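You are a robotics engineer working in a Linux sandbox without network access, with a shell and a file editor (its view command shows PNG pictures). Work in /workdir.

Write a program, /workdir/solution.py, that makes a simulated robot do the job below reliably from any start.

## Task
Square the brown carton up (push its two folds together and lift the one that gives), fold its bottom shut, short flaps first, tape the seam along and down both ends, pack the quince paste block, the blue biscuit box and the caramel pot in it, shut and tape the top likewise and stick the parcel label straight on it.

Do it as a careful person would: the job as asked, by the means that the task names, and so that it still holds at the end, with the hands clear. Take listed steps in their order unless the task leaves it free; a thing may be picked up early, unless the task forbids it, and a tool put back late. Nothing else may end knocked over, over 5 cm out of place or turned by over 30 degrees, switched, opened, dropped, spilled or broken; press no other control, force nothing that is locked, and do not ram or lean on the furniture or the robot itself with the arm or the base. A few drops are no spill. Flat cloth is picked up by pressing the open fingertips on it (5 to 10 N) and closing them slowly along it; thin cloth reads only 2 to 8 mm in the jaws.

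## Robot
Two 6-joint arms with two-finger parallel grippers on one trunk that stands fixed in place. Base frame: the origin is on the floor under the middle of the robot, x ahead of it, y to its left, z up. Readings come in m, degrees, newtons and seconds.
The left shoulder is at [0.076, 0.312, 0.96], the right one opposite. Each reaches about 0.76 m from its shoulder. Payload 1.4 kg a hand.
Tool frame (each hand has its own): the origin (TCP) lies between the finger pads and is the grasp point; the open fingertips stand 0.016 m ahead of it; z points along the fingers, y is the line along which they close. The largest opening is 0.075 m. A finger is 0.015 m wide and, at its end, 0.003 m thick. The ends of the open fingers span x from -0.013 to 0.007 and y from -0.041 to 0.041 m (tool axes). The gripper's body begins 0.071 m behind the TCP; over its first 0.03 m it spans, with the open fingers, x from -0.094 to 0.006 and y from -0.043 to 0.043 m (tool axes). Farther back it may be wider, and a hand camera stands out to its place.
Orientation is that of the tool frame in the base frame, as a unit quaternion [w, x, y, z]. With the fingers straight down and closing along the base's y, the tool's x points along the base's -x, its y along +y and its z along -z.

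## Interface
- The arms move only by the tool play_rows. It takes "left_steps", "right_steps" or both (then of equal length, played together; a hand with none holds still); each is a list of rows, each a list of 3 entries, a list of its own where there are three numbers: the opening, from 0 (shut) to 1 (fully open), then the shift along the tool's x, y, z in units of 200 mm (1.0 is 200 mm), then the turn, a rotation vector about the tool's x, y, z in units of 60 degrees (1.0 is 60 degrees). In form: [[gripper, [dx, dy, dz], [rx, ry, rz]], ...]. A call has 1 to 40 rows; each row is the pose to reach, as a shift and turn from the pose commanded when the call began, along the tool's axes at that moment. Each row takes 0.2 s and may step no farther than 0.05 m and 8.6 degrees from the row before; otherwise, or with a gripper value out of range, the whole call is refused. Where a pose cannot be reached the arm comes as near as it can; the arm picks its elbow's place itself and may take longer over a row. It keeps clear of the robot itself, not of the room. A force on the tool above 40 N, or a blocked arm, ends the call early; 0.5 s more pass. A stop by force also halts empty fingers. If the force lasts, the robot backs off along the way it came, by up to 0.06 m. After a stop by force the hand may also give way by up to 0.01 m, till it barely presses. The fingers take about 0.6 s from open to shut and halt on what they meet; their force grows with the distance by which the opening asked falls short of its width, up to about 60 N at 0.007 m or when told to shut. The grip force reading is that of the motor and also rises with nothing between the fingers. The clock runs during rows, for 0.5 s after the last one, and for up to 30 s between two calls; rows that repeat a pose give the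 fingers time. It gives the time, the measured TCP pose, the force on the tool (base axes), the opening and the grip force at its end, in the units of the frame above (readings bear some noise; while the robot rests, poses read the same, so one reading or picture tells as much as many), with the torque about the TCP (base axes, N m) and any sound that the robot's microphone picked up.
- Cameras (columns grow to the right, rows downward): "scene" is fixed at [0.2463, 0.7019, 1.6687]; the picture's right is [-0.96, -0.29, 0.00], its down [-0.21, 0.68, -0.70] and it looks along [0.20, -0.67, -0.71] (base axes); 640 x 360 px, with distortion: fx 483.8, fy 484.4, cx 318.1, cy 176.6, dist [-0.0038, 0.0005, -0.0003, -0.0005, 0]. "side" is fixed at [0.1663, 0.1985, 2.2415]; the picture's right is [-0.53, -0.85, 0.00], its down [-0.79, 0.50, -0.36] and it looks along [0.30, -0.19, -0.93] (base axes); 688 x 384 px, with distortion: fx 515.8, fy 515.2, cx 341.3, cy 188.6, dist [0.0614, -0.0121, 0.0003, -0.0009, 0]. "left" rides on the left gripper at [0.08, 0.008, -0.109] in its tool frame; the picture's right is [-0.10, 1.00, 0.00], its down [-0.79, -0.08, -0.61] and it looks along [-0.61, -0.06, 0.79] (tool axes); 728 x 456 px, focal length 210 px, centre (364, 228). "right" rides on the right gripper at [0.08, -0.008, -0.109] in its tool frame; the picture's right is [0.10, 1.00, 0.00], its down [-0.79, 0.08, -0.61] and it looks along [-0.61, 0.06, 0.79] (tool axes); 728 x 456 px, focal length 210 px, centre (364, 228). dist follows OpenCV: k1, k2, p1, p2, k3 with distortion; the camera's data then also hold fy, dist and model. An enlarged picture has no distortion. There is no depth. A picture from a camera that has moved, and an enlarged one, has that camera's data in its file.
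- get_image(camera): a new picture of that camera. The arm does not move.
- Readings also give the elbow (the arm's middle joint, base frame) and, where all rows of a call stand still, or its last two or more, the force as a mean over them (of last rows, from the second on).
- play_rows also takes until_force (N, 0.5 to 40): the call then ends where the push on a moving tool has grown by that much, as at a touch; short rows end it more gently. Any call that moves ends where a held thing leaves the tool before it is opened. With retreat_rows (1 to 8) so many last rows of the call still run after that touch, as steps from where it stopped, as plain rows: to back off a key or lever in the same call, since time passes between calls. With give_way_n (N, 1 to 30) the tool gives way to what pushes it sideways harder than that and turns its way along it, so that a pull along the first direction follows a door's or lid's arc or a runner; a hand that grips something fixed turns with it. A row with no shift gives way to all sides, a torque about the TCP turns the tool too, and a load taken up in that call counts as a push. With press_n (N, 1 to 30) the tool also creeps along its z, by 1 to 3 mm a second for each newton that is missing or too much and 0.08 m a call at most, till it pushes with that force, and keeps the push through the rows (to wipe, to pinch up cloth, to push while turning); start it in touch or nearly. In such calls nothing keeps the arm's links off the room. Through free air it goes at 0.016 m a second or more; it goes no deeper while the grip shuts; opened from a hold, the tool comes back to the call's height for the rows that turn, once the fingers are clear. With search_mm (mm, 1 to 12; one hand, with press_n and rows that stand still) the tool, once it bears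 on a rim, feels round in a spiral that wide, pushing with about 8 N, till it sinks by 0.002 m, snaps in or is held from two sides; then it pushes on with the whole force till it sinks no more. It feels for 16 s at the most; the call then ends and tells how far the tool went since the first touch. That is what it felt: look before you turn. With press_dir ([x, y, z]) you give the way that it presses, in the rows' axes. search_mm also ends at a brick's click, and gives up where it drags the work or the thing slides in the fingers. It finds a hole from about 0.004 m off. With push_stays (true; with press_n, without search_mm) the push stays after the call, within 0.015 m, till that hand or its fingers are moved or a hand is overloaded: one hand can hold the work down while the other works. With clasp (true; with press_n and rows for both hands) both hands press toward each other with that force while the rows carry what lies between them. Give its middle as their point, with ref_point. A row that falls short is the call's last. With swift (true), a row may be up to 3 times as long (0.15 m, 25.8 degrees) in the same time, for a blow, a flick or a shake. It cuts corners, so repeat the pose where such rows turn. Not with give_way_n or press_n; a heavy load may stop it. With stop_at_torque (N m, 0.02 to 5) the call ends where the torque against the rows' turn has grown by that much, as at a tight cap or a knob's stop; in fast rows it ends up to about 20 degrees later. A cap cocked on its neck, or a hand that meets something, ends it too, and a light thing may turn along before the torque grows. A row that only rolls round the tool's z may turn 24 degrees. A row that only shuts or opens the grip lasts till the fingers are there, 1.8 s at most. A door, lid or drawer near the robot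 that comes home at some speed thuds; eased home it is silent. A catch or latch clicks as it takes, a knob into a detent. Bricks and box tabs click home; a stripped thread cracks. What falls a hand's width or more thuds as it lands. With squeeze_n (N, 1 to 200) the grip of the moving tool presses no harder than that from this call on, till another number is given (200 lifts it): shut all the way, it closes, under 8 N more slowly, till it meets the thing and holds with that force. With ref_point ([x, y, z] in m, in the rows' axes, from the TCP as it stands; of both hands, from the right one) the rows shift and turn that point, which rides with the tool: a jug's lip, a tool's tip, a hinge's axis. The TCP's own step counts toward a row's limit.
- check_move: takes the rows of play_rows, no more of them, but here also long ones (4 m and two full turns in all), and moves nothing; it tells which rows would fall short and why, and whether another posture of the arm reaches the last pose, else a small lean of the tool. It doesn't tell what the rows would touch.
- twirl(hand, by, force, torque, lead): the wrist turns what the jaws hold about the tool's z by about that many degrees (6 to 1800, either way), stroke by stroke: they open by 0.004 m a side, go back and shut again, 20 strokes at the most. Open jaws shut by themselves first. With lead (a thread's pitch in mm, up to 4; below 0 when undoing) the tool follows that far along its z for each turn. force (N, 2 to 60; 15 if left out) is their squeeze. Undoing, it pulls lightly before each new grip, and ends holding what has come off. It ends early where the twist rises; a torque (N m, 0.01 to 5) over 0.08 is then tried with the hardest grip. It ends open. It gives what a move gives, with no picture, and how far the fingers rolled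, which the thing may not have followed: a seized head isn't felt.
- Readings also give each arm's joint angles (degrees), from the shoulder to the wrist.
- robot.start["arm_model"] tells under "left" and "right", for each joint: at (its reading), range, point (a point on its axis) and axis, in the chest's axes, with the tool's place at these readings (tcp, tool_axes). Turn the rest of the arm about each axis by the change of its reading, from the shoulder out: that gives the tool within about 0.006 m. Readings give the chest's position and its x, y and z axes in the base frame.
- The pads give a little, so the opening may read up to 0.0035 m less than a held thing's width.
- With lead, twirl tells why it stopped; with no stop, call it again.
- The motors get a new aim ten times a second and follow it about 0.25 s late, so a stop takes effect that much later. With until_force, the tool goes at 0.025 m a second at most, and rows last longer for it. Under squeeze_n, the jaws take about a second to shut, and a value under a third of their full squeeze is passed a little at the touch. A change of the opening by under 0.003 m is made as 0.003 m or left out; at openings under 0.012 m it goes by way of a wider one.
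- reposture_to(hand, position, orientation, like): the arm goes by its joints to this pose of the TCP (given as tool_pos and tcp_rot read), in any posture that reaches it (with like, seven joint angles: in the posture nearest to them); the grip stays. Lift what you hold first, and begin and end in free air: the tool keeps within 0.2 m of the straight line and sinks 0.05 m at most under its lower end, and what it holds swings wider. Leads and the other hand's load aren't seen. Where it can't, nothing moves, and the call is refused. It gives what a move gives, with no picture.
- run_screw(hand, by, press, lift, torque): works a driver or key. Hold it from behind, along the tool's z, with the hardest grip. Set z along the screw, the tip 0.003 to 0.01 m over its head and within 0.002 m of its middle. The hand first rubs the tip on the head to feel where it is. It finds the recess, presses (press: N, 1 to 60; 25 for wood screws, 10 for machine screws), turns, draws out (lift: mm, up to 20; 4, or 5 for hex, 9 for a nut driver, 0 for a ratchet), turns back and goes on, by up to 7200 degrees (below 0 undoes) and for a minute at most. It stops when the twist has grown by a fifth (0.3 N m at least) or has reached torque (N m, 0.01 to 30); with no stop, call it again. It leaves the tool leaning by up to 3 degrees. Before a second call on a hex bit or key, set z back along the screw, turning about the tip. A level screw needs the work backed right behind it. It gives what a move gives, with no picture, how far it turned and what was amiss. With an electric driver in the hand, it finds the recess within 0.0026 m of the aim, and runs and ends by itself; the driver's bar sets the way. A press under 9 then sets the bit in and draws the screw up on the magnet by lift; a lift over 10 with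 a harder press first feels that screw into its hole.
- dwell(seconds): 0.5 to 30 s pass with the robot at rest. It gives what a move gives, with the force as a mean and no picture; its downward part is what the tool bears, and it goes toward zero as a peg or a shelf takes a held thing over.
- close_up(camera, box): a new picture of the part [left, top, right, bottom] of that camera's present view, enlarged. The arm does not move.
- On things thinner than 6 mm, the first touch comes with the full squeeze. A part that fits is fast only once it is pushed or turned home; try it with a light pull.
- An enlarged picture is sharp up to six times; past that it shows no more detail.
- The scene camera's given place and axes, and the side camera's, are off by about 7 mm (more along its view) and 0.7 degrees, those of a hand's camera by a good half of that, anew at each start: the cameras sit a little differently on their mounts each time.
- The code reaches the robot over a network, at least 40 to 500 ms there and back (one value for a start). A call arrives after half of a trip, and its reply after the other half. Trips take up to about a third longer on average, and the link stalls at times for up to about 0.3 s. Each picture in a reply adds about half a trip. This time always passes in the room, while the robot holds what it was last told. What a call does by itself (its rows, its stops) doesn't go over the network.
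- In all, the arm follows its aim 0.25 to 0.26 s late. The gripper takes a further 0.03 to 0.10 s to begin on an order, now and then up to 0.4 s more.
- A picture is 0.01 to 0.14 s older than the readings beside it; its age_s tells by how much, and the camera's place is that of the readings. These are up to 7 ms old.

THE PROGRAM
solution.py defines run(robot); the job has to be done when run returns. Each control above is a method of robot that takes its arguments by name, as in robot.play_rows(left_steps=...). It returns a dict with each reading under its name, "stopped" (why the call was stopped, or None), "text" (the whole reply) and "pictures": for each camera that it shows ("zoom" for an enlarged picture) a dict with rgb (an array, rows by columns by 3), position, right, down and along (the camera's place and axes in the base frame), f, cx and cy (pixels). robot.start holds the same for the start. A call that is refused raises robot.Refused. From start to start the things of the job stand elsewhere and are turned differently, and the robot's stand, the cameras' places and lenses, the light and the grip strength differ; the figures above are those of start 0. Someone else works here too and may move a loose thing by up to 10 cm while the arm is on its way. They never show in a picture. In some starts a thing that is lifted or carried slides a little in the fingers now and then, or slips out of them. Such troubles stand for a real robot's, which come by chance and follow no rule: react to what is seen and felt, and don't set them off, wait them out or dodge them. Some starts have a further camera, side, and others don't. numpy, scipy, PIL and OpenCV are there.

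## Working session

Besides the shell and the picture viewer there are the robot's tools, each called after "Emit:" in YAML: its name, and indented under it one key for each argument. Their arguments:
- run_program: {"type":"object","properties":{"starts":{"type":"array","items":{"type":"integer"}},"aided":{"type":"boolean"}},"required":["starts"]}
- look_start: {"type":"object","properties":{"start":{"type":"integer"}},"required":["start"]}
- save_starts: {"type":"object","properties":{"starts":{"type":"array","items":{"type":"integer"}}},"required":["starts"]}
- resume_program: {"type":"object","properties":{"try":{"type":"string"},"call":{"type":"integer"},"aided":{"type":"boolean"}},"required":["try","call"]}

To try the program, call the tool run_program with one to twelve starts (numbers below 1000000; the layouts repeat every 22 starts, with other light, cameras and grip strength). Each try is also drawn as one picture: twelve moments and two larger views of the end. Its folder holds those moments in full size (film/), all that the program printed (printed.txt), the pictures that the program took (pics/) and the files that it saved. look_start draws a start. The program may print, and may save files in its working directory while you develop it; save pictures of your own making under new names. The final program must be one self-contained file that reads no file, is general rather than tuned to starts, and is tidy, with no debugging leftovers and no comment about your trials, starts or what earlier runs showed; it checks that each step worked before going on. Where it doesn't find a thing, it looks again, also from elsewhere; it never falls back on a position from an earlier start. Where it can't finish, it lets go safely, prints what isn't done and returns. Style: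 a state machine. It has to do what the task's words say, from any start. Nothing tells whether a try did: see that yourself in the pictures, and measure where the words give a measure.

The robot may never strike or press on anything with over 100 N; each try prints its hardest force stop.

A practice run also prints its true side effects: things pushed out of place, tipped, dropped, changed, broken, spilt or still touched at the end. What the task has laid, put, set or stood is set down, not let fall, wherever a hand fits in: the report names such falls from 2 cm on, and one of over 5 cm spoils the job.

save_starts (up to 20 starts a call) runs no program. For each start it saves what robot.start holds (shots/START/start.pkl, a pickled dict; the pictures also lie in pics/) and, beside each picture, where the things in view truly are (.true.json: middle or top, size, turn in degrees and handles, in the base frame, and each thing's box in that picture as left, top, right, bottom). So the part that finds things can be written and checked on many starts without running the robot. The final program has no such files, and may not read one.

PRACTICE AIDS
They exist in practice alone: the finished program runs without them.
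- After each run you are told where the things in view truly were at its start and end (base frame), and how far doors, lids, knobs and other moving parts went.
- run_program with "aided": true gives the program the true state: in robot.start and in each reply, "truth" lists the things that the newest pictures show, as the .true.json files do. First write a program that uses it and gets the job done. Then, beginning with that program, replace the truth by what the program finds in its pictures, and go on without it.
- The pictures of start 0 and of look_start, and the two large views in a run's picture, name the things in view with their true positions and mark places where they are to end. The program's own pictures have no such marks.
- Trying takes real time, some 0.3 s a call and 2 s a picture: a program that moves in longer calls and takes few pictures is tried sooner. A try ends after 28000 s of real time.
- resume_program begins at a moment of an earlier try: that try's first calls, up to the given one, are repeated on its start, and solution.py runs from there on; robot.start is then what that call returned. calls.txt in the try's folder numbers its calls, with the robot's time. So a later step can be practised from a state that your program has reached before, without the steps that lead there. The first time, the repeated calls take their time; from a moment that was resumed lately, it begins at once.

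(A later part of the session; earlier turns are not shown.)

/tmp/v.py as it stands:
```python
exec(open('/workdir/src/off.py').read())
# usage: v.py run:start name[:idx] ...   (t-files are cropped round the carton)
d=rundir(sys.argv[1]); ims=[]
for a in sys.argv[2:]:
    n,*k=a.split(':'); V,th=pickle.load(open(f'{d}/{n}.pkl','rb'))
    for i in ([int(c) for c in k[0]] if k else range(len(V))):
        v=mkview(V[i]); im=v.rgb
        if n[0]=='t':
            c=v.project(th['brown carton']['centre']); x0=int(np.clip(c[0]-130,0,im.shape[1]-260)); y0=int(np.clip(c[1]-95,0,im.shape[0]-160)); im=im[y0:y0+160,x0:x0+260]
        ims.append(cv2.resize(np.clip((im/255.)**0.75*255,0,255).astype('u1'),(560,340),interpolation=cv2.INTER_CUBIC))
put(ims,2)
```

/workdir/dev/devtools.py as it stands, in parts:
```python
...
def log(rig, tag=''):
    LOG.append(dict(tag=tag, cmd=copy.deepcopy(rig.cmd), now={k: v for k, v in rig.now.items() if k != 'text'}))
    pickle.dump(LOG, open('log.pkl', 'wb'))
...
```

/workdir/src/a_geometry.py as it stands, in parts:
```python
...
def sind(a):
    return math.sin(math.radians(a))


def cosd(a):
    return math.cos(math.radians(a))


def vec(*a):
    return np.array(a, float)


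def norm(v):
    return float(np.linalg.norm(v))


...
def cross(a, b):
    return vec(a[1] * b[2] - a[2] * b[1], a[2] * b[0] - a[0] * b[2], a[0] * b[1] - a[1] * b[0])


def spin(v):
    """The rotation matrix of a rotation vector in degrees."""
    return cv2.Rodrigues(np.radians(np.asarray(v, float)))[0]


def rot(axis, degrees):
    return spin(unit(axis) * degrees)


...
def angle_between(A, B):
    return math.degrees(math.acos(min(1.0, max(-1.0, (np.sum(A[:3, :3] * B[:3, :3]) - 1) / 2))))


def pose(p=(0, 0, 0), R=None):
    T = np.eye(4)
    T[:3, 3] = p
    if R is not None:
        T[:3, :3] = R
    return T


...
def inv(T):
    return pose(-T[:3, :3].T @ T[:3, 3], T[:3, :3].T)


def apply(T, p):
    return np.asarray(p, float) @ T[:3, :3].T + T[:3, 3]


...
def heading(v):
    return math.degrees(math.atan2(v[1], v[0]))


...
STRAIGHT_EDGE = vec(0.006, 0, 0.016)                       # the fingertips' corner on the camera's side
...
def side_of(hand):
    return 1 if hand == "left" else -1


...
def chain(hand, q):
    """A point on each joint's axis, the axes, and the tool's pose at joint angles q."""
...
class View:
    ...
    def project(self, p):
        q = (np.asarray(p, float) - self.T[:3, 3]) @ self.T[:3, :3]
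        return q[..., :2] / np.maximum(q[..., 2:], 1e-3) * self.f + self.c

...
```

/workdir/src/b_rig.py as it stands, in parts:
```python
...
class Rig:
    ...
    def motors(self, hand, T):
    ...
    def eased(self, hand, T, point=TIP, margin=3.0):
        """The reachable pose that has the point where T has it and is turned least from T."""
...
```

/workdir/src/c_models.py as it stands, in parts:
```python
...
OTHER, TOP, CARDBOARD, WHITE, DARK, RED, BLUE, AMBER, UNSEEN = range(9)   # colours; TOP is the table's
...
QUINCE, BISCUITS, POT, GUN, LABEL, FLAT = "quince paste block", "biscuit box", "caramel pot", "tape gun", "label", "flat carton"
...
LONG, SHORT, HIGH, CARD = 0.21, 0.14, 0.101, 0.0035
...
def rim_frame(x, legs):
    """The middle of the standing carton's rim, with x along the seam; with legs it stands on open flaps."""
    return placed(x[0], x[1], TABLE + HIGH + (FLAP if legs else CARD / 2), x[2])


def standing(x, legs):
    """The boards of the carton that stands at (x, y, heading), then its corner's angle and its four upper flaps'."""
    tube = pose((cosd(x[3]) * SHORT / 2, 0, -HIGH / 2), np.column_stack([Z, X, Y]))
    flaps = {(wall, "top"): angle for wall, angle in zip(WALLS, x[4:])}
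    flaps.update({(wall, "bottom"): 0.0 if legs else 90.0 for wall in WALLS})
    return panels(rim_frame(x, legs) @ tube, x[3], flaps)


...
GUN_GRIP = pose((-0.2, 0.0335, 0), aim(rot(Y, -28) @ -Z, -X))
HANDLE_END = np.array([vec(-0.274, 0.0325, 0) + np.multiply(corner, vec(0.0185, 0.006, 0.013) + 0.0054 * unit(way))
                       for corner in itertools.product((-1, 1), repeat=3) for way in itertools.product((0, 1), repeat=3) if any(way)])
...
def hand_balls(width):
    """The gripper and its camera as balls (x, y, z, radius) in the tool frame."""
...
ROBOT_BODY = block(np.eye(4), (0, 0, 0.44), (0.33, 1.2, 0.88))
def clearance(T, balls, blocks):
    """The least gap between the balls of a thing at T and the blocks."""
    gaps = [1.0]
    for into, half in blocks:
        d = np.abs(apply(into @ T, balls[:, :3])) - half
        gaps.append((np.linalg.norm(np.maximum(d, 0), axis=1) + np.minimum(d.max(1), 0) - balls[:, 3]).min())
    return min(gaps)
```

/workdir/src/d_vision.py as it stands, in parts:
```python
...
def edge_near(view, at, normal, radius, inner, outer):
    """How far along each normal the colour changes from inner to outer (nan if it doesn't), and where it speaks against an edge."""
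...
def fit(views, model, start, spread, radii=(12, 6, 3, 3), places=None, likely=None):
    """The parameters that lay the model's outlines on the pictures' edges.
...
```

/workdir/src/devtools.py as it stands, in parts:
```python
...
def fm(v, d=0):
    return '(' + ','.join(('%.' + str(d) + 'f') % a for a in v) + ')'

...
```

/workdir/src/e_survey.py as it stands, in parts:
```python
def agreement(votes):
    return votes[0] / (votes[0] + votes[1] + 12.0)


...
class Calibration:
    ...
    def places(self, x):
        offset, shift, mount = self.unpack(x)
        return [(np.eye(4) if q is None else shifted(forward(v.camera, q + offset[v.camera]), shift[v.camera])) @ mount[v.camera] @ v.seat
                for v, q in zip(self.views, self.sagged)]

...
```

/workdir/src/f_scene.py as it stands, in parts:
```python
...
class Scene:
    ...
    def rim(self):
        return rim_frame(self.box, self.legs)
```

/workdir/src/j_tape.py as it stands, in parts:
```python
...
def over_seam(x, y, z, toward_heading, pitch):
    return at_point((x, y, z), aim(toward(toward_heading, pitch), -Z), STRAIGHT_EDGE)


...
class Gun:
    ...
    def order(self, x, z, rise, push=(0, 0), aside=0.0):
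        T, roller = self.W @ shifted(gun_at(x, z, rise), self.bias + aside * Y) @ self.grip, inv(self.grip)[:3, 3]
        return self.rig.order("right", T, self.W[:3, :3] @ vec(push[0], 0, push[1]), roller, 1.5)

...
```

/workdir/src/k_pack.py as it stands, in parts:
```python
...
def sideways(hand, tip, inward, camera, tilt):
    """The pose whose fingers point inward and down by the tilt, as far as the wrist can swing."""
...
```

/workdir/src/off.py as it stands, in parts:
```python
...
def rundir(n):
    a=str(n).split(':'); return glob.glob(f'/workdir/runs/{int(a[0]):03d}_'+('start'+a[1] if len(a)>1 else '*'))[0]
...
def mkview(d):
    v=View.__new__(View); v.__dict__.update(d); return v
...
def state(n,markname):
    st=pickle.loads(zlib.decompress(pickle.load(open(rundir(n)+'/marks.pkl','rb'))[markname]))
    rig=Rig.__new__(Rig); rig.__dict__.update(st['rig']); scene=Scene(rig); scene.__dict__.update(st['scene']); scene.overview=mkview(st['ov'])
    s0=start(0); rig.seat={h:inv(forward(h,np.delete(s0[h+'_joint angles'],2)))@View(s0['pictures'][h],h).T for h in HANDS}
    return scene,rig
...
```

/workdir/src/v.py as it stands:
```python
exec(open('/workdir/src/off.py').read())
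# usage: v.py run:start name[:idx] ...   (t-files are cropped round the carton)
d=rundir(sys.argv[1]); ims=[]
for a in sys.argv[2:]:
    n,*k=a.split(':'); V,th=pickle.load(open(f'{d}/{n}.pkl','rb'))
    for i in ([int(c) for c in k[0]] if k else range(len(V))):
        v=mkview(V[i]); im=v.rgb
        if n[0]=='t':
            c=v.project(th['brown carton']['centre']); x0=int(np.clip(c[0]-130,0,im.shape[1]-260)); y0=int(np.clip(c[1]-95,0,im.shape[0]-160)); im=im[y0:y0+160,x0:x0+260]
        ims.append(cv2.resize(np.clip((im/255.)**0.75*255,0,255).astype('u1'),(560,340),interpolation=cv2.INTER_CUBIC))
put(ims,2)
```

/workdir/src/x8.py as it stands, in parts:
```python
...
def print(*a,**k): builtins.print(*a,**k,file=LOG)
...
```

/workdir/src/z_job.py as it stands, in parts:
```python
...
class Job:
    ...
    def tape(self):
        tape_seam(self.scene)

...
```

```bash
cd /workdir/src && cat > /tmp/h.py <<'E'
exec(open('/workdir/src/off.py').read())
import re
for d in sorted(glob.glob('/workdir/runs/095_*')+glob.glob('/workdir/runs/090_*')):
    r=os.path.basename(d).replace('_start',':'); L=open(d+'/log.txt').read(); seen=set()
    for m in re.finditer(r'MARK tape(\d+).*?(?=MARK|\Z)',L,re.S):
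        s=m.group(0); scene,rig=state(r,'tape'+m.group(1)); W=scene.rim()
        key=(scene.legs,round(scene.box[0],2))
        if key in seen: continue
        seen.add(key); out=[]
        T=W@over_seam(-0.055,0,0.002,-12,50); E=rig.eased('left',T,STRAIGHT_EDGE); q0=rig.motors('left',E)
        for f in (-23*Z,-23*Z+6*W[:3,0]):
            out.append(fm(rig.motors('left',rig.order('left',T,f,STRAIGHT_EDGE))-q0))
        T2=W@over_seam(0,.058,0.002,-55,32); E2=rig.eased('left',T2,STRAIGHT_EDGE)
        out.append(fm(rig.motors('left',rig.order('left',T2,-18*Z-3*W[:3,0],STRAIGHT_EDGE))-rig.motors('left',E2)))
        print(r,int(scene.legs),fm(scene.box[:3]*(1000,1000,1)),'q',fm(q0),'ease%.0f'%angle_between(T,E),*out,'BLOCK' if 'blocked' in s else '')
E
python3 /tmp/h.py
```

```text
090:11 1 (431,-184,-12) q (62,46,57,42,114,31) ease0 (0,10,6,15,-6,-0) (-2,10,6,10,-1,-0) (1,8,6,23,1,1) 
090:11 0 (491,-175,-10) q (56,56,55,32,112,28) ease0 (0,10,6,16,-5,-0) (-2,10,6,10,-1,-0) (1,8,6,23,1,1) 
090:16 1 (448,-251,-20) q (63,63,28,46,110,22) ease3 (0,11,7,19,-4,-0) (-2,11,6,13,-1,-1) (1,9,6,23,2,1) 
090:16 0 (486,-178,-10) q (57,55,56,31,113,28) ease0 (-0,10,6,16,-5,-0) (-2,10,6,10,-1,-0) (1,8,6,23,1,1) 
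090:17 1 (428,-184,-14) q (61,43,62,39,113,29) ease0 (0,10,6,16,-5,-0) (-2,9,6,10,-1,-0) (1,8,6,23,1,1) 
090:18 1 (436,-187,-12) q (60,48,54,43,113,32) ease0 (0,10,6,16,-6,-0) (-2,10,6,10,-1,-0) (1,8,6,23,1,1) 
090:19 1 (381,-75,6) q (65,25,89,38,124,53) ease0 (0,8,6,11,-9,-0) (-2,8,5,8,-3,-0) (1,6,6,24,-2,1) 
090:19 0 (495,-192,-11) q (57,57,51,32,112,29) ease0 (0,10,6,16,-5,-0) (-2,10,6,10,-1,-0) (1,8,6,23,1,1) 
090:7 1 (447,-189,-11) q (61,51,48,46,116,33) ease0 (0,10,6,15,-6,-0) (-2,10,6,10,-1,-0) (1,8,6,23,1,1) 
090:7 1 (441,-186,-13) q (61,48,53,43,115,32) ease0 (0,10,6,16,-6,-0) (-2,10,6,10,-1,-0) (1,8,6,23,1,1) 
090:7 0 (491,-175,-9) q (57,56,54,34,115,31) ease0 (0,10,6,16,-5,-0) (-2,10,6,10,-1,-0) (1,8,6,23,1,1) 
095:23 1 (431,-184,-12) q (63,45,58,39,115,30) ease0 (0,10,6,15,-6,-0) (-2,9,6,10,-1,-0) (1,8,6,23,1,1) 
095:23 0 (485,-174,-8) q (58,54,57,31,114,30) ease0 (0,10,6,15,-6,-0) (-2,10,6,10,-1,-0) (1,8,6,23,1,1) 
095:24 1 (432,-184,-11) q (63,45,58,40,115,30) ease0 (0,10,6,15,-6,-0) (-2,9,6,10,-1,-0) (1,8,6,23,0,1) 
095:24 0 (500,-232,-16) q (58,70,28,40,110,21) ease2 (0,11,7,18,-4,-0) (-2,11,6,12,-1,-1) (1,9,6,23,2,1) 
095:30 1 (448,-285,-27) q (62,64,28,42,106,15) ease7 (0,11,7,22,-3,-0) (-2,11,6,15,0,-1) (1,9,6,22,3,1) 
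095:30 0 (489,-225,-15) q (58,70,28,45,111,23) ease0 (0,11,6,17,-5,-0) (-2,10,6,11,-1,-0) (1,9,6,23,1,1) 
095:31 1 (448,-285,-27) q (62,64,28,40,103,15) ease7 (0,11,7,22,-3,-0) (-2,11,6,15,0,-1) (1,9,6,22,3,1) 
095:31 1 (467,-297,-20) q (62,66,28,33,106,18) ease13 (0,12,7,24,-3,-1) (-2,11,7,19,0,-1) (1,9,6,23,1,1) 
095:34 1 (434,-186,-11) q (61,46,57,42,111,28) ease0 (0,10,6,15,-6,-0) (-2,10,6,10,-1,-0) (1,8,6,23,1,1) 
095:34 0 (503,-272,-24) q (57,72,28,32,101,12) ease8 (0,12,7,22,-3,-0) (-2,11,6,15,0,-1) (1,10,6,22,3,1) BLOCK
095:34 0 (561,-331,11) q (57,86,28,-15,106,32) ease51 (0,13,9,35,-1,-4) (-3,13,8,34,5,-5) (2,10,7,26,-3,1) BLOCK
095:36 1 (433,-184,-11) q (63,46,57,38,115,28) ease0 (0,10,6,15,-6,-0) (-2,10,6,10,-1,-0) (1,8,6,24,0,1) 
095:36 1 (420,-177,-10) q (64,43,62,36,116,30) ease0 (0,9,6,15,-6,-0) (-2,9,6,10,-2,-0) (1,7,6,24,0,1) 
095:36 1 (411,-174,-11) q (64,40,66,35,116,30) ease0 (0,9,6,15,-6,-0) (-2,9,6,10,-2,-0) (1,7,6,24,0,1) 
095:36 1 (398,-167,-11) q (66,38,70,34,117,31) ease0 (0,9,6,15,-7,-0) (-2,9,6,9,-2,-0) (1,7,6,24,0,1) 
095:39 1 (431,-183,-11) q (61,46,57,43,115,31) ease0 (-0,10,6,15,-6,-0) (-2,10,6,10,-1,-0) (1,8,6,23,1,1) 
095:39 0 (486,-171,-8) q (56,55,57,33,113,29) ease0 (0,10,6,16,-5,-0) (-2,10,6,10,-1,-0) (1,8,6,23,1,1) 
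095:43 1 (434,-184,-12) q (62,46,57,41,114,30) ease0 (0,10,6,16,-6,-0) (-2,10,6,10,-1,-0) (1,8,6,23,1,1) 
095:43 0 (488,-177,-10) q (57,55,56,32,113,27) ease0 (0,10,6,16,-5,-0) (-2,10,6,10,-1,-0) (1,8,6,23,1,1) 
```

```bash
cd /workdir/src && cat > /tmp/h.py <<'E'
exec(open('/workdir/src/off.py').read())
import re
for r,mk in (('95:30',0),('95:31','191'),('95:31','295'),('95:34','440'),('90:16',0),('95:24',1)):
    L=open(rundir(r)+'/log.txt').read()
    if not isinstance(mk,str): mk=re.findall(r'MARK tape(\d+)',L)[-mk]
    scene,rig=state(r,'tape'+mk); W=scene.rim()
    for T,f in ((W@over_seam(-0.055,0,0.002,-12,50),-23*Z),(W@over_seam(0,.058,0.002,-55,32),-18*Z-3*W[:3,0])):
        E=rig.eased('left',T,STRAIGHT_EDGE); O=rig.order('left',T,f,STRAIGHT_EDGE)
        print(r,mk,fm(rig.motors('left',O)-rig.motors('left',E),1),'d%.0f'%(1000*norm((O-E)[:3,3])),'a%.1f'%angle_between(O,E),fm(1000*O[:3,3]),end=' | ')
    print()
E
python3 /tmp/h.py; grep -h -B1 -A2 "arm was blocked" /workdir/runs/0[89]*/log.txt | grep -c "at trouble"
```

```text
95:30 273 (0.0,11.2,7.0,21.8,-3.0,-0.3) d221 a39.7 (321,-136,756) | 95:30 273 (0.7,9.1,6.1,21.9,2.9,0.8) d205 a37.1 (390,-135,762) | 
95:31 191 (0.0,11.2,7.0,21.6,-3.1,-0.3) d218 a39.5 (323,-138,758) | 95:31 191 (0.7,9.1,6.1,22.0,2.8,0.8) d205 a37.2 (390,-134,763) | 
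95:31 295 (0.0,11.6,7.4,24.2,-3.5,-0.7) d242 a42.9 (331,-144,736) | 95:31 295 (0.8,9.3,6.2,22.9,1.5,0.8) d215 a38.3 (395,-143,754) | 
95:34 440 (0.0,11.6,7.1,22.0,-2.8,-0.3) d238 a40.3 (355,-115,681) | 95:34 440 (0.7,9.6,6.2,22.0,2.9,0.9) d220 a37.8 (424,-116,685) | 
90:16 191 (0.0,10.7,6.6,18.7,-4.3,-0.2) d195 a35.9 (324,-127,775) | 90:16 191 (0.8,8.6,6.3,22.8,1.7,0.8) d206 a37.6 (372,-93,769) | 
95:24 529 (0.0,11.0,6.6,17.5,-4.5,-0.1) d202 a34.8 (357,-105,708) | 95:24 529 (0.8,8.9,6.3,22.9,1.6,0.8) d217 a37.8 (397,-67,700) | 
8
```

```bash
cd /workdir/src && cat > /tmp/b.py <<'E'
exec(open('/workdir/src/off.py').read())
C=pickle.load(open('/tmp/C.pkl','rb')); R={}
ROLL_RIM=np.array([(-.109-.055*cosd(a),.058+.055*sind(a),-.032) for a in np.linspace(68,88,9)])
rows=[]
for r,legs,box,box0,out in C:
    W0=rim_frame(box,legs); roll=0; Ws=[]; B=[apply(inv(W0),b) for b in standing(box,legs)]; Wp=W0
    for k,(d,tool,T) in enumerate(out):
        v=mkview(d); S=tool@inv(GUN_GRIP)
        g,vo=fit([v],lambda g:[([apply(S,HANDLE_END+g)],(RED,),(OTHER,TOP,WHITE,CARDBOARD,BLUE))],np.zeros(3),(.015,.003,.015),(50,30,15,8,4,3))
        if agreement(vo[0])<.4: break
        at,low=(v.project(apply(S,ROLL_RIM+(g[0],0,-dz))) for dz in (0,.001)); px=np.linalg.norm(low-at,axis=1)
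        sh,_=edge_near(v,at,(low-at)/px[:,None],14,(AMBER,),(OTHER,TOP,WHITE,DARK,CARDBOARD)); n=np.isfinite(sh).sum()
        if n>=4: roll=-np.nanmedian(sh/px)/1000
        z=1.6*roll-.9*g[2]; sw=math.degrees((g[2]-z)/.274)
        G=S@pose((g[0],0,z),rot(Y,sw))
        def sight(W,sp):
            x,votes=fit([v],lambda x:[([apply(W@pose(x[:3],spin(x[3:])),b) for b in B],(CARDBOARD,),(TOP,WHITE))],np.zeros(6),sp,(20,12,6,3,3))
            return W@pose(x[:3],spin(x[3:])),votes[0]
        Wa,vt=sight(W0,(.015,.015,.008,1.5,1.5,4)) if k else (W0,(0,0)); Ws.append(Wa)
        if k: Wp=sight(Wp,vec(.015,.015,.008,1.5,1.5,4)*(1 if k==1 else .3))[0]
        e=[T[:3]-1000*(inv(W)@G)[:3,3] for W in (W0,Wa,Ws[max(0,k-1)],Wp)]
        L=inv(W0)@G; yaw,rl=heading(cross(Z,L[:3,2])),math.degrees(math.asin(L[2,2]))
        rows.append((k,n>=4,1000*g[2],1000*roll,sw,px.mean(),T[4]-yaw,T[5]-rl,*np.concatenate(e)))
        if k and abs(e[3][1])>7 or abs(sw)>4: print(r,k,n,'g%.1f roll%.1f sw%.1f'%(1000*g[2],1000*roll,sw),fm(e[0]),fm(e[1]),fm(e[3]),fm(T[4:]),fm((yaw,rl)),vt)
M=np.array(rows); print(M[:,1].mean(),M[:,5].mean())
for k in range(4):
    A=M[(M[:,0]==k)&(abs(M[:,4])<8)]
    print(k,len(A),'ang',fm(A[:,6:8].mean(0),1),fm(A[:,6:8].std(0),1),*[nm+fm(np.median(A[:,8+3*i:11+3*i],0),1)+fm(A[:,8+3*i:11+3*i].std(0),1) for i,nm in enumerate(('W0','sight','prev','chain'))])
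E
python3 /tmp/b.py
```

```text
089:6 1 5 g-1.5 roll-17.1 sw5.1 (-10,-30,-1) (-3,-27,4) (-3,-27,4) (0,-1) (1,-5) [148.   3.]
090:7 2 4 g1.8 roll1.6 sw0.2 (-2,-10,2) (-4,-6,4) (-5,-8,7) (-0,1) (-0,1) [74.  1.]
095:24 0 9 g15.4 roll-11.8 sw10.1 (-7,1,5) (-7,1,5) (-7,1,5) (2,-3) (1,-2) (0, 0)
095:30 0 9 g9.2 roll-9.4 sw6.8 (-0,0,4) (-0,0,4) (-0,0,4) (1,-2) (0,0) (0, 0)
095:30 1 5 g9.1 roll-12.7 sw7.9 (1,-2,6) (-0,-3,8) (-0,-3,8) (0,-2) (0,-1) [71. 36.]
095:30 2 9 g9.2 roll-10.1 sw7.0 (1,-2,3) (-1,2,4) (-1,0,5) (-1,0) (-0,1) [35.  7.]
095:30 3 9 g8.7 roll-9.9 sw6.8 (-0,2,8) (-0,3,8) (-1,3,10) (1,-2) (-0,-0) [18. 12.]
095:30 0 8 g6.5 roll-6.3 sw4.7 (-5,4,3) (-5,4,3) (-5,4,3) (0,-2) (-0,1) (0, 0)
095:30 1 2 g5.4 roll-6.3 sw4.3 (4,6,4) (3,6,6) (3,6,6) (-1,-2) (-1,1) [95. 24.]
095:30 2 5 g6.5 roll-10.8 sw6.2 (0,-5,2) (0,-4,5) (-2,-4,4) (-1,0) (0,0) [42.  0.]
095:30 3 9 g6.1 roll-8.9 sw5.4 (-2,4,3) (-4,1,3) (-4,1,4) (0,-1) (-0,0) [24.  0.]
095:31 0 9 g12.1 roll-5.2 sw6.5 (-2,-1,3) (-2,-1,3) (-2,-1,3) (-0,-0) (-1,1) (0, 0)
095:31 1 9 g12.6 roll-5.4 sw6.8 (2,-3,5) (2,-2,6) (2,-2,6) (-1,-0) (-0,1) [75. 37.]
095:31 2 9 g13.2 roll-5.2 sw7.0 (1,-3,3) (-1,-2,4) (1,-2,5) (0,2) (-0,2) [44.  1.]
095:31 3 9 g13.0 roll-6.0 sw7.2 (1,-5,7) (1,-2,7) (1,-3,9) (0,-1) (0,-0) [20.  6.]
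095:31 0 9 g17.5 roll-9.7 sw10.2 (-6,-2,5) (-6,-2,5) (-6,-2,5) (1,-2) (1,-1) (0, 0)
095:31 0 9 g10.2 roll-13.0 sw8.4 (-4,-1,5) (-4,-1,5) (-4,-1,5) (1,-1) (-0,-0) (0, 0)
095:31 0 9 g19.9 roll-9.9 sw11.2 (-6,-1,6) (-6,-1,6) (-6,-1,6) (3,-3) (2,-3) (0, 0)
095:31 0 9 g19.7 roll-7.5 sw10.3 (-4,-5,5) (-4,-5,5) (-4,-5,5) (2,-3) (2,-3) (0, 0)
095:31 0 9 g10.7 roll-1.8 sw4.8 (-2,2,2) (-2,2,2) (-2,2,2) (-1,-2) (-1,1) (0, 0)
095:34 3 9 g-6.7 roll4.4 sw-4.1 (-2,-3,4) (-5,-1,3) (-4,1,5) (-2,2) (-3,3) [17.  0.]
095:36 0 9 g10.8 roll-1.4 sw4.8 (-2,-2,2) (-2,-2,2) (-2,-2,2) (3,-5) (3,-3) (0, 0)
095:39 1 3 g6.3 roll-4.7 sw4.1 (1,-9,4) (-0,-5,6) (-0,-5,6) (0,-4) (1,-4) [108.  24.]
0.7984496124031008 0.8607235468661468
0 38 ang (0.4,-1.4) (0.6,0.6) W0(-2.8,-2.1,2.5)(1.9,2.4,1.5) sight(-2.8,-2.1,2.5)(1.9,2.4,1.5) prev(-2.8,-2.1,2.5)(1.9,2.4,1.5) chain(-2.8,-2.1,2.5)(1.9,2.4,1.5)
1 34 ang (0.0,-1.1) (0.7,1.2) W0(0.4,-1.9,3.6)(5.9,6.4,3.0) sight(-1.1,0.1,4.8)(1.6,5.5,1.6) prev(0.4,-1.9,3.6)(5.9,6.4,3.0) chain(-1.1,0.1,4.8)(1.6,5.5,1.6)
2 26 ang (-0.2,-0.8) (0.6,0.5) W0(-0.4,-5.5,2.5)(1.6,2.9,1.1) sight(-1.1,-2.2,4.4)(1.8,2.5,0.7) prev(-1.0,-3.3,4.8)(4.9,3.7,1.5) chain(-0.9,-2.2,5.0)(1.6,2.7,1.2)
3 26 ang (0.3,-1.0) (0.4,0.5) W0(-1.1,-1.0,4.0)(2.5,3.1,2.0) sight(-5.0,-0.4,3.2)(2.0,2.1,2.1) prev(-1.4,2.9,5.7)(2.2,2.5,2.2) chain(-4.4,0.6,6.3)(1.6,2.2,2.1)
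```

```bash
cd /workdir/runs; awk '/MARK turn/{c++} c>=1' 095_start30/log.txt | cut -c1-600 | grep -v "^ T:\|confirm" | head -30;  awk '/MARK second_flap/{c++} c>=2' 095_start30/log.txt | cut -c1-700; cat ../src/k_pack.py | head -90
```

```text
MARK turn348 t598
   [353 play_rows] right hand out of reach, approached as far as the arm can: row 4 (row 4: the arm would meet the robot's body; short by 0.004 m and 0.0 degrees)

   at trouble L p(500,-185,849) e(0,-1,2) 0.5d F(2,1,0) o45.3 | R p(392,-386,851) e(-0,0,-0) 0.0d F(-2,-0,3) o44.9
turn: the right hand can't get there
   [358 play_rows] right hand out of reach, approached as far as the arm can: row 1 (row 1: the arm would meet the robot's body; short by 0.004 m and 0.0 degrees)
letting go: the right hand can't get there
   box (444,-281,-26,90,90,90,90,90) e (3,-4,-0,-1,0,-7,-7,0)  a0.91
MARK turn366 t624
   [371 play_rows] the right forearm leant on something, up to 6 N
   [372 play_rows] right hand out of reach, approached as far as the arm can: row 1 (row 1: the arm would meet the robot's body; short by 0.004 m and 0.0 degrees)

   at trouble L p(499,-183,842) e(2,-0,-6) 0.9d F(2,-1,-1) o44.7 | R p(393,-387,850) e(0,0,-0) 0.0d F(-1,-2,1) o44.9
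turn: the right hand can't get there
   [377 play_rows] right hand out of reach, approached as far as the arm can: row 1 (row 1: the arm would meet the robot's body; short by 0.011 m and 1.0 degrees)
letting go: the right hand can't get there
   box (444,-281,-26,90,90,90,90,90) e (2,-4,-0,-1,-2,-7,-4,0)  a0.93
MARK turn385 t652
   [390 play_rows] the right forearm leant on something, up to 17 N
   [393 play_rows] right hand out of reach, approached as far as the arm can: row 1 (row 1: the arm would meet the robot's body; short by 0.003 m and 0.0 degrees)

   at trouble L p(500,-184,847) e(2,-0,-1) 0.6d F(-1,1,1) o44.7 | R p(394,-385,850) e(0,-0,0) 0.0d F(0,1,1) o44.9
turn: the right hand can't get there
   [398 play_rows] right hand out of reach, approached as far as the arm can: row 1 (row 1: the arm would meet the robot's body; short by 0.008 m and 1.0 degrees)
letting go: the right hand can't get there
   box (444,-281,-26,90,90,90,90,90) e (2,-4,-0,-0,-0,-7,-4,-6)  a0.94
MARK turn406 t681
   [411 play_rows] the right forearm leant on something, up to 7 N
   [412 play_rows] right hand out of reach, approached as far as the arm can: row 1 (row 1: the arm would meet the robot's body; short by 0.006 m and 0.0 degrees)

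MARK second_flap578 t956
   spot (0.50,-0.22,-16.00) 5.5
   confirm (-0,0,0) 0.93
slid (-8,2,-0)
   box (486,-221,-14,90,49,87,49,87) e (3,-3,-1,-0,1,0,-0,-1)  a0.93
   goods c(-59,-3,-72)y-71 t0 b(32,-2,-75)y1 t0 q(44,3,-36)y2 t0
MARK tape604 t1010
 slid (0.4,-1.5,-0.9) [[89.  8.]] R(123,-149,38)T(119,-149,40,49,0,-2)
   confirm (-2,1,1) 0.95
   hold (-57,-2,9)
   held box (486,-221,-14,90,90,90,90,90) e (3,-3,-1,-0,-0,0,-0,0)  
   seen (-2,1,1)
 slid (-1.0,-1.6,-0.5) [[88.  9.]] R(135,0,-30)T(139,1,-26,79,-1,-2)
 130,-44(127,1,-38)0 130,-44(129,-0,-38)0 130,-44(131,2,-39)0 120,-44(120,3,-47)1 120,-44(121,0,-42)1 120,-30(120,-1,-31)2 120,-14(119,-1,-13)3 120,-12(118,-3,-14)3 124,22(126,-1,24)3 102,22(103,-0,20)3 100,14(99,-7,15)4 80,14(98,-3,15)4 60,14(70,-2,14)5 45,14(48,0,14)6 slid (1.4,-1.7,1.0) [[81.  7.]] R(48,0,13)T(48,-2,14,71,-1,0)
 20,14(12,-0,13)7 -10,14(-15,1,14)8 -40,14(-46,1,14)10 -70,14(-72,-0,14)12 -88,14(-92,-1,12)13 -100,20(-102,3,23)13 slid (-0.7,-2.2,0.5) [[86.  6.]] R(-103,3,23)T(-104,6,24,43,0,-1)
 -129,18(-125,3,27)13 -126,-32(-126,3,-32)13 -118,-33(-120,-2,-35)14 -120,-32(-121,0,-32)14 -120,-32(-120,-1,-33)14 -120,-32(-120,-2,-33)14 -120,-32(-119,-2,-34)14 -120,-32(-117,-1,-32)14
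   at trouble L p(486,-167,866) e(98,-105,166) 37.5d F(0,-1,20) o0.0 | R p(259,-163,974) e(-38,12,-61) 28.6d F(-7,-0,-3) o22.0
 T: sq89.9 bt=90 fb=90 ft=90 lb=90 lt=90 rt=90 p(486,-221,792) x(-0.00,0.00,1.00) y(-0.97,0.24,-0.00)
tape: the tape doesn't stick
   [671 play_rows] heard: snap
   taped (1.0,1.0,1.0,1.0,1.0,1.0,1.0,1.0,1.0,1.0,1.0,1.0)
   label (0.0,0.0,0.0) 0.00
   box (486,-221,-14,90,90,90,90,90) e (3,-3,-0,-0,-6,1,-1,0)  a0.95
   true label (217,246,-28) yaw4 tilt 0 (-29,-27)
MARK label683 t1141
   confirm label (1,-0,-0)
   label (3.3,3.7,0.5) 0.90
   box (486,-222,-14,90,90,90,90,90) e (3,-3,-0,0,-6,1,-1,0)  a0.94
   true label (4,30,2) yaw1 tilt 0 (2,3)
MARK smooth709 t1188
   confirm (-0,-1,-1) 0.67
   label (3.2,3.7,0.5) 0.90
   box (486,-222,-14,90,90,90,90,90) e (3,-3,-0,-0,-7,1,-1,0)  a0.95
   true label (4,30,2) yaw1 tilt 0 (2,3)
The job is done.


# ================================================================ turning the carton over and packing it

PACKING = {POT: (-0.066, 0.0), BISCUITS: (0.032, 0.0), QUINCE: (0.032, 0.042)}   # in this order: place along the seam, height above the floor


def sideways(hand, tip, inward, camera, tilt):
    """The pose whose fingers point inward and down by the tilt, as far as the wrist can swing."""
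    T = at_point(tip, aim(inward, camera))
    for _ in range(3):
        ahead = unit((apply(T, WRIST_IN_TOOL) - arm_base(hand)) * (1, 1, 0))
        share = max(inward @ ahead, 0.12)
        z = math.sqrt(1 - share ** 2) * side_of(hand) * cross(ahead, Z) + share * ahead - max(math.tan(math.radians(tilt)), 0.3 * share) * Z
        T = at_point(tip, aim(z, camera), vec(-0.003, 0, 0.016))
    return T


def turn_over(scene):
    """Clasps the carton by its long walls, rolls it over in the air and sets it on its taped bottom."""
    rig, depth, width = scene.rig, 0.066, 0.045
    x = packing_spot(scene)[0] + 0.01
    first, high, last = scene.rim() @ pose(-depth * Z), pose((0.43, 0, TABLE + 0.185)), pose((x, -0.07, TABLE + depth + CARD))

    def clasp(F, roll, tilt, push=6.0, gap=0.0):
        stage = {}
        for h in HANDS:
            out = side_of(h) * F[:3, 1]
            T = sideways(h, F[:3, 3] + (SHORT / 2 + CARD + gap) * out, -out, F[:3, :3] @ rot(Y, roll) @ X, tilt)
            stage[h] = rig.order(h, shifted(T, abs(T[:3, 1] @ out) * width / 2 * out), push * (0.08 * Z - out))
        return stage
    arrive(scene, {h: width for h in HANDS}, **clasp(first, 0, 7, 0, 0.022))
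    rig.go(clasp(first, 0, 7, 0), clasp(first, 0, 7), step=0.008)
    rig.go(*[clasp(shifted(blend(first, high, s), 0.015 * sind(180 * s) * Z), 0, 7 - 7 * s) for s in np.linspace(0.1, 1, 10)], step=0.015)
    rig.go(*[clasp(high, roll, 0) for roll in range(10, 181, 10)], turn=6)
    rig.go(*[clasp(blend(high, shifted(last, 0.02 * Z), s), 180, 20 * s) for s in np.linspace(0.2, 1, 5)], step=0.015)
    rig.go(clasp(shifted(last, -0.003 * Z), 180, 20), step=0.006)
    rig.go(clasp(last, 180, 20, 0), clasp(last, 180, 20, 0, 0.025), step=0.008)
    rig.go(clasp(shifted(last, 0.17 * Z), 180, 30, 0, 0.04))
    scene.box, scene.legs = vec(x, -0.07, 0, scene.box[3], *UPRIGHT), False


def shift_open_carton(scene, spot):
    """Slides the open carton to a spot by the middle of a long flap."""
    rig = scene.rig
    carry_by_flap(scene, spot, pose((0.01, 0.072, 0.052), lean_axes(30, 0, 180)))
    rig.jaws(right=0.03)
    rig.move("right", rig.eased("right", rig.cmd["right"] @ pose(-0.075 * Z)))


def take_again(scene, name, G):
    """Takes hold of a thing that has fallen into the carton, if the hand has room there; returns its frame or None."""
    rig, W, view = scene.rig, scene.rim(), scene.rig.look("left")
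    walls = [block(W, middle, size) for s in (-1, 1) for middle, size in (((0, s * (SHORT / 2 + 0.01), -0.015), (LONG, 0.02, HIGH + FLAP)),
                                                                          ((s * (LONG / 2 + 0.01), 0, -HIGH / 2), (0.02, SHORT, HIGH)))]
    play = (vec(LONG, SHORT) - KINDS[name].size[:2]) / 2 + 0.004
    frames = [W @ placed(0, 0, 2 * CARD - HIGH + level, yaw) for level in {0, PACKING[name][1]} for yaw in ([0] if name == POT else range(-48, 49, 4))]
    shifts = (np.arange(-play[0], play[0], 0.003), np.arange(-play[1], play[1], 0.0025), (0,))
    shift, plain, S = max(((*best_shift(view, [KINDS[name].face], F, shifts, 0), F) for F in frames), key=lambda found: found[1])
    S = S @ pose(shift)
    way = [shifted(S @ G, up * Z) for up in (0.1, 0.05, 0.03, 0)]
    print('   inside', fm(1000 * (inv(W) @ S)[:3, 3]), '%.0f %.2f' % (heading((inv(W) @ S)[:3, 0]), plain), true_slide(rig, name, S))
    if plain < 0.62 or rig.room("left", S @ G) < 1 or min(clearance(T, OPEN_HAND, walls) for T in way) < -0.004:
        return None
    rig.move("left", *[rig.eased("left", T) for T in way[:3]], step=0.015)
    rig.settle(left=way[2])
    rig.move("left", shifted(rig.cmd["left"], -0.03 * Z), step=0.01)
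    rig.jaws(GOODS_SQUEEZE, left=0)
    return S


def pack(scene, name):
    """Sets a thing down at its place in the carton; it comes from the table, or from where it has fallen in."""
    rig, (along, level), G = scene.rig, PACKING[name], goods_grip(name, PACKING_TILT[name])
    E = scene.rim() @ pose((along, 0, 2 * CARD - HIGH + level))

    def above(height):
        """The hand's pose with the thing so high over its place; higher up it keeps nearer to the middle."""
        return rig.eased("left", E @ pose((-along * np.interp(height + level, (0.02, 0.12), (0, 0.45)), 0, height)) @ G)
    over = above(0.19 - level)
    if name in scene.places:
        S, _ = take_goods(scene, name, lambda place: next(iter(grasps(rig, name, place, [PACKING_TILT[name]], surroundings(scene, name))), None))
        rig.travel(carrying=True, left=[*[rig.eased("left", shifted(S @ G, up * Z)) for up in (0.04, 0.12, 0.2)], over])
        scene.confirm_carton(["left"])
        G = present_grip(rig, name, G)
        rig.move("left", above(0.17 - level), above(0.125 - level), above(0.075 - level), above(0.018), step=0.015, carrying=True)
    else:
        rig.travel({"left": 0.075}, left=[rig.eased("left", shifted(over, 0.06 * Z)), over])
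        S = take_again(scene, name, G)
        if S is None:
```

```bash
cd /workdir/src && cat > /tmp/h.py <<'E'
exec(open('/workdir/src/off.py').read())
for r,mk in (('95:30','turn348'),):
    scene,rig=state(r,mk); F=scene.rim()@pose(-.066*Z); print(scene.places[GUN],scene.places[LABEL])
    for along in (0,.02):
      for tilt in (7,12,17):
        for gap in (.022,0):
            h='right'; out=side_of(h)*F[:3,1]
            T=sideways(h,F[:3,3]+along*F[:3,0]+(SHORT/2+CARD+gap)*out,-out,F[:3,0],tilt); q=rig.motors(h,rig.eased(h,T))
            print(along,tilt,gap,fm(q),*[fm(1000*p) for p in chain(h,q)[0][2:5]],'%.3f'%clearance(T,hand_balls(.045),[ROBOT_BODY]))
E
python3 /tmp/h.py; python3 v.py 95:30 t354 t394; grep -h "robot's body" ../runs/0[6-9]*/log.txt | wc -l;  grep -l "robot's body" ../runs/0[6-9]*/log.txt
```

```text
[ 0.6933 -0.5181  6.1216] [ 0.7573 -0.0394 -9.8164]
0 7 0.022 (-39,48,156,-85,13,-115) (226,-437,1138) (192,-409,890) (243,-450,854) 0.037
0 7 0 (-35,48,154,-85,13,-115) (236,-425,1137) (205,-403,887) (258,-441,853) 0.054
0 12 0.022 (-39,46,158,-85,16,-115) (224,-431,1144) (189,-403,895) (240,-444,859) 0.039
0 12 0 (-35,47,156,-85,16,-115) (234,-420,1142) (202,-398,892) (255,-435,858) 0.056
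0 17 0.022 (-38,44,160,-85,20,-115) (222,-425,1149) (186,-397,901) (238,-437,865) 0.044
0 17 0 (-34,45,158,-85,19,-115) (232,-415,1147) (198,-392,898) (253,-428,863) 0.061
0.02 7 0.022 (-39,49,151,-85,13,-115) (232,-437,1133) (209,-419,882) (261,-461,850) 0.057
0.02 7 0 (-35,49,150,-85,13,-115) (241,-426,1132) (222,-412,881) (277,-451,850) 0.073
0.02 12 0.022 (-38,48,153,-85,15,-115) (230,-433,1137) (206,-414,886) (259,-455,854) 0.059
0.02 12 0 (-34,48,151,-85,16,-115) (240,-422,1135) (218,-407,884) (274,-445,853) 0.075
0.02 17 0.022 (-37,47,154,-85,18,-115) (229,-428,1141) (204,-409,891) (257,-449,858) 0.063
0.02 17 0 (-33,47,153,-85,18,-115) (238,-418,1139) (215,-403,888) (271,-440,857) 0.079
12
../runs/090_start18/log.txt
../runs/095_start30/log.txt
```

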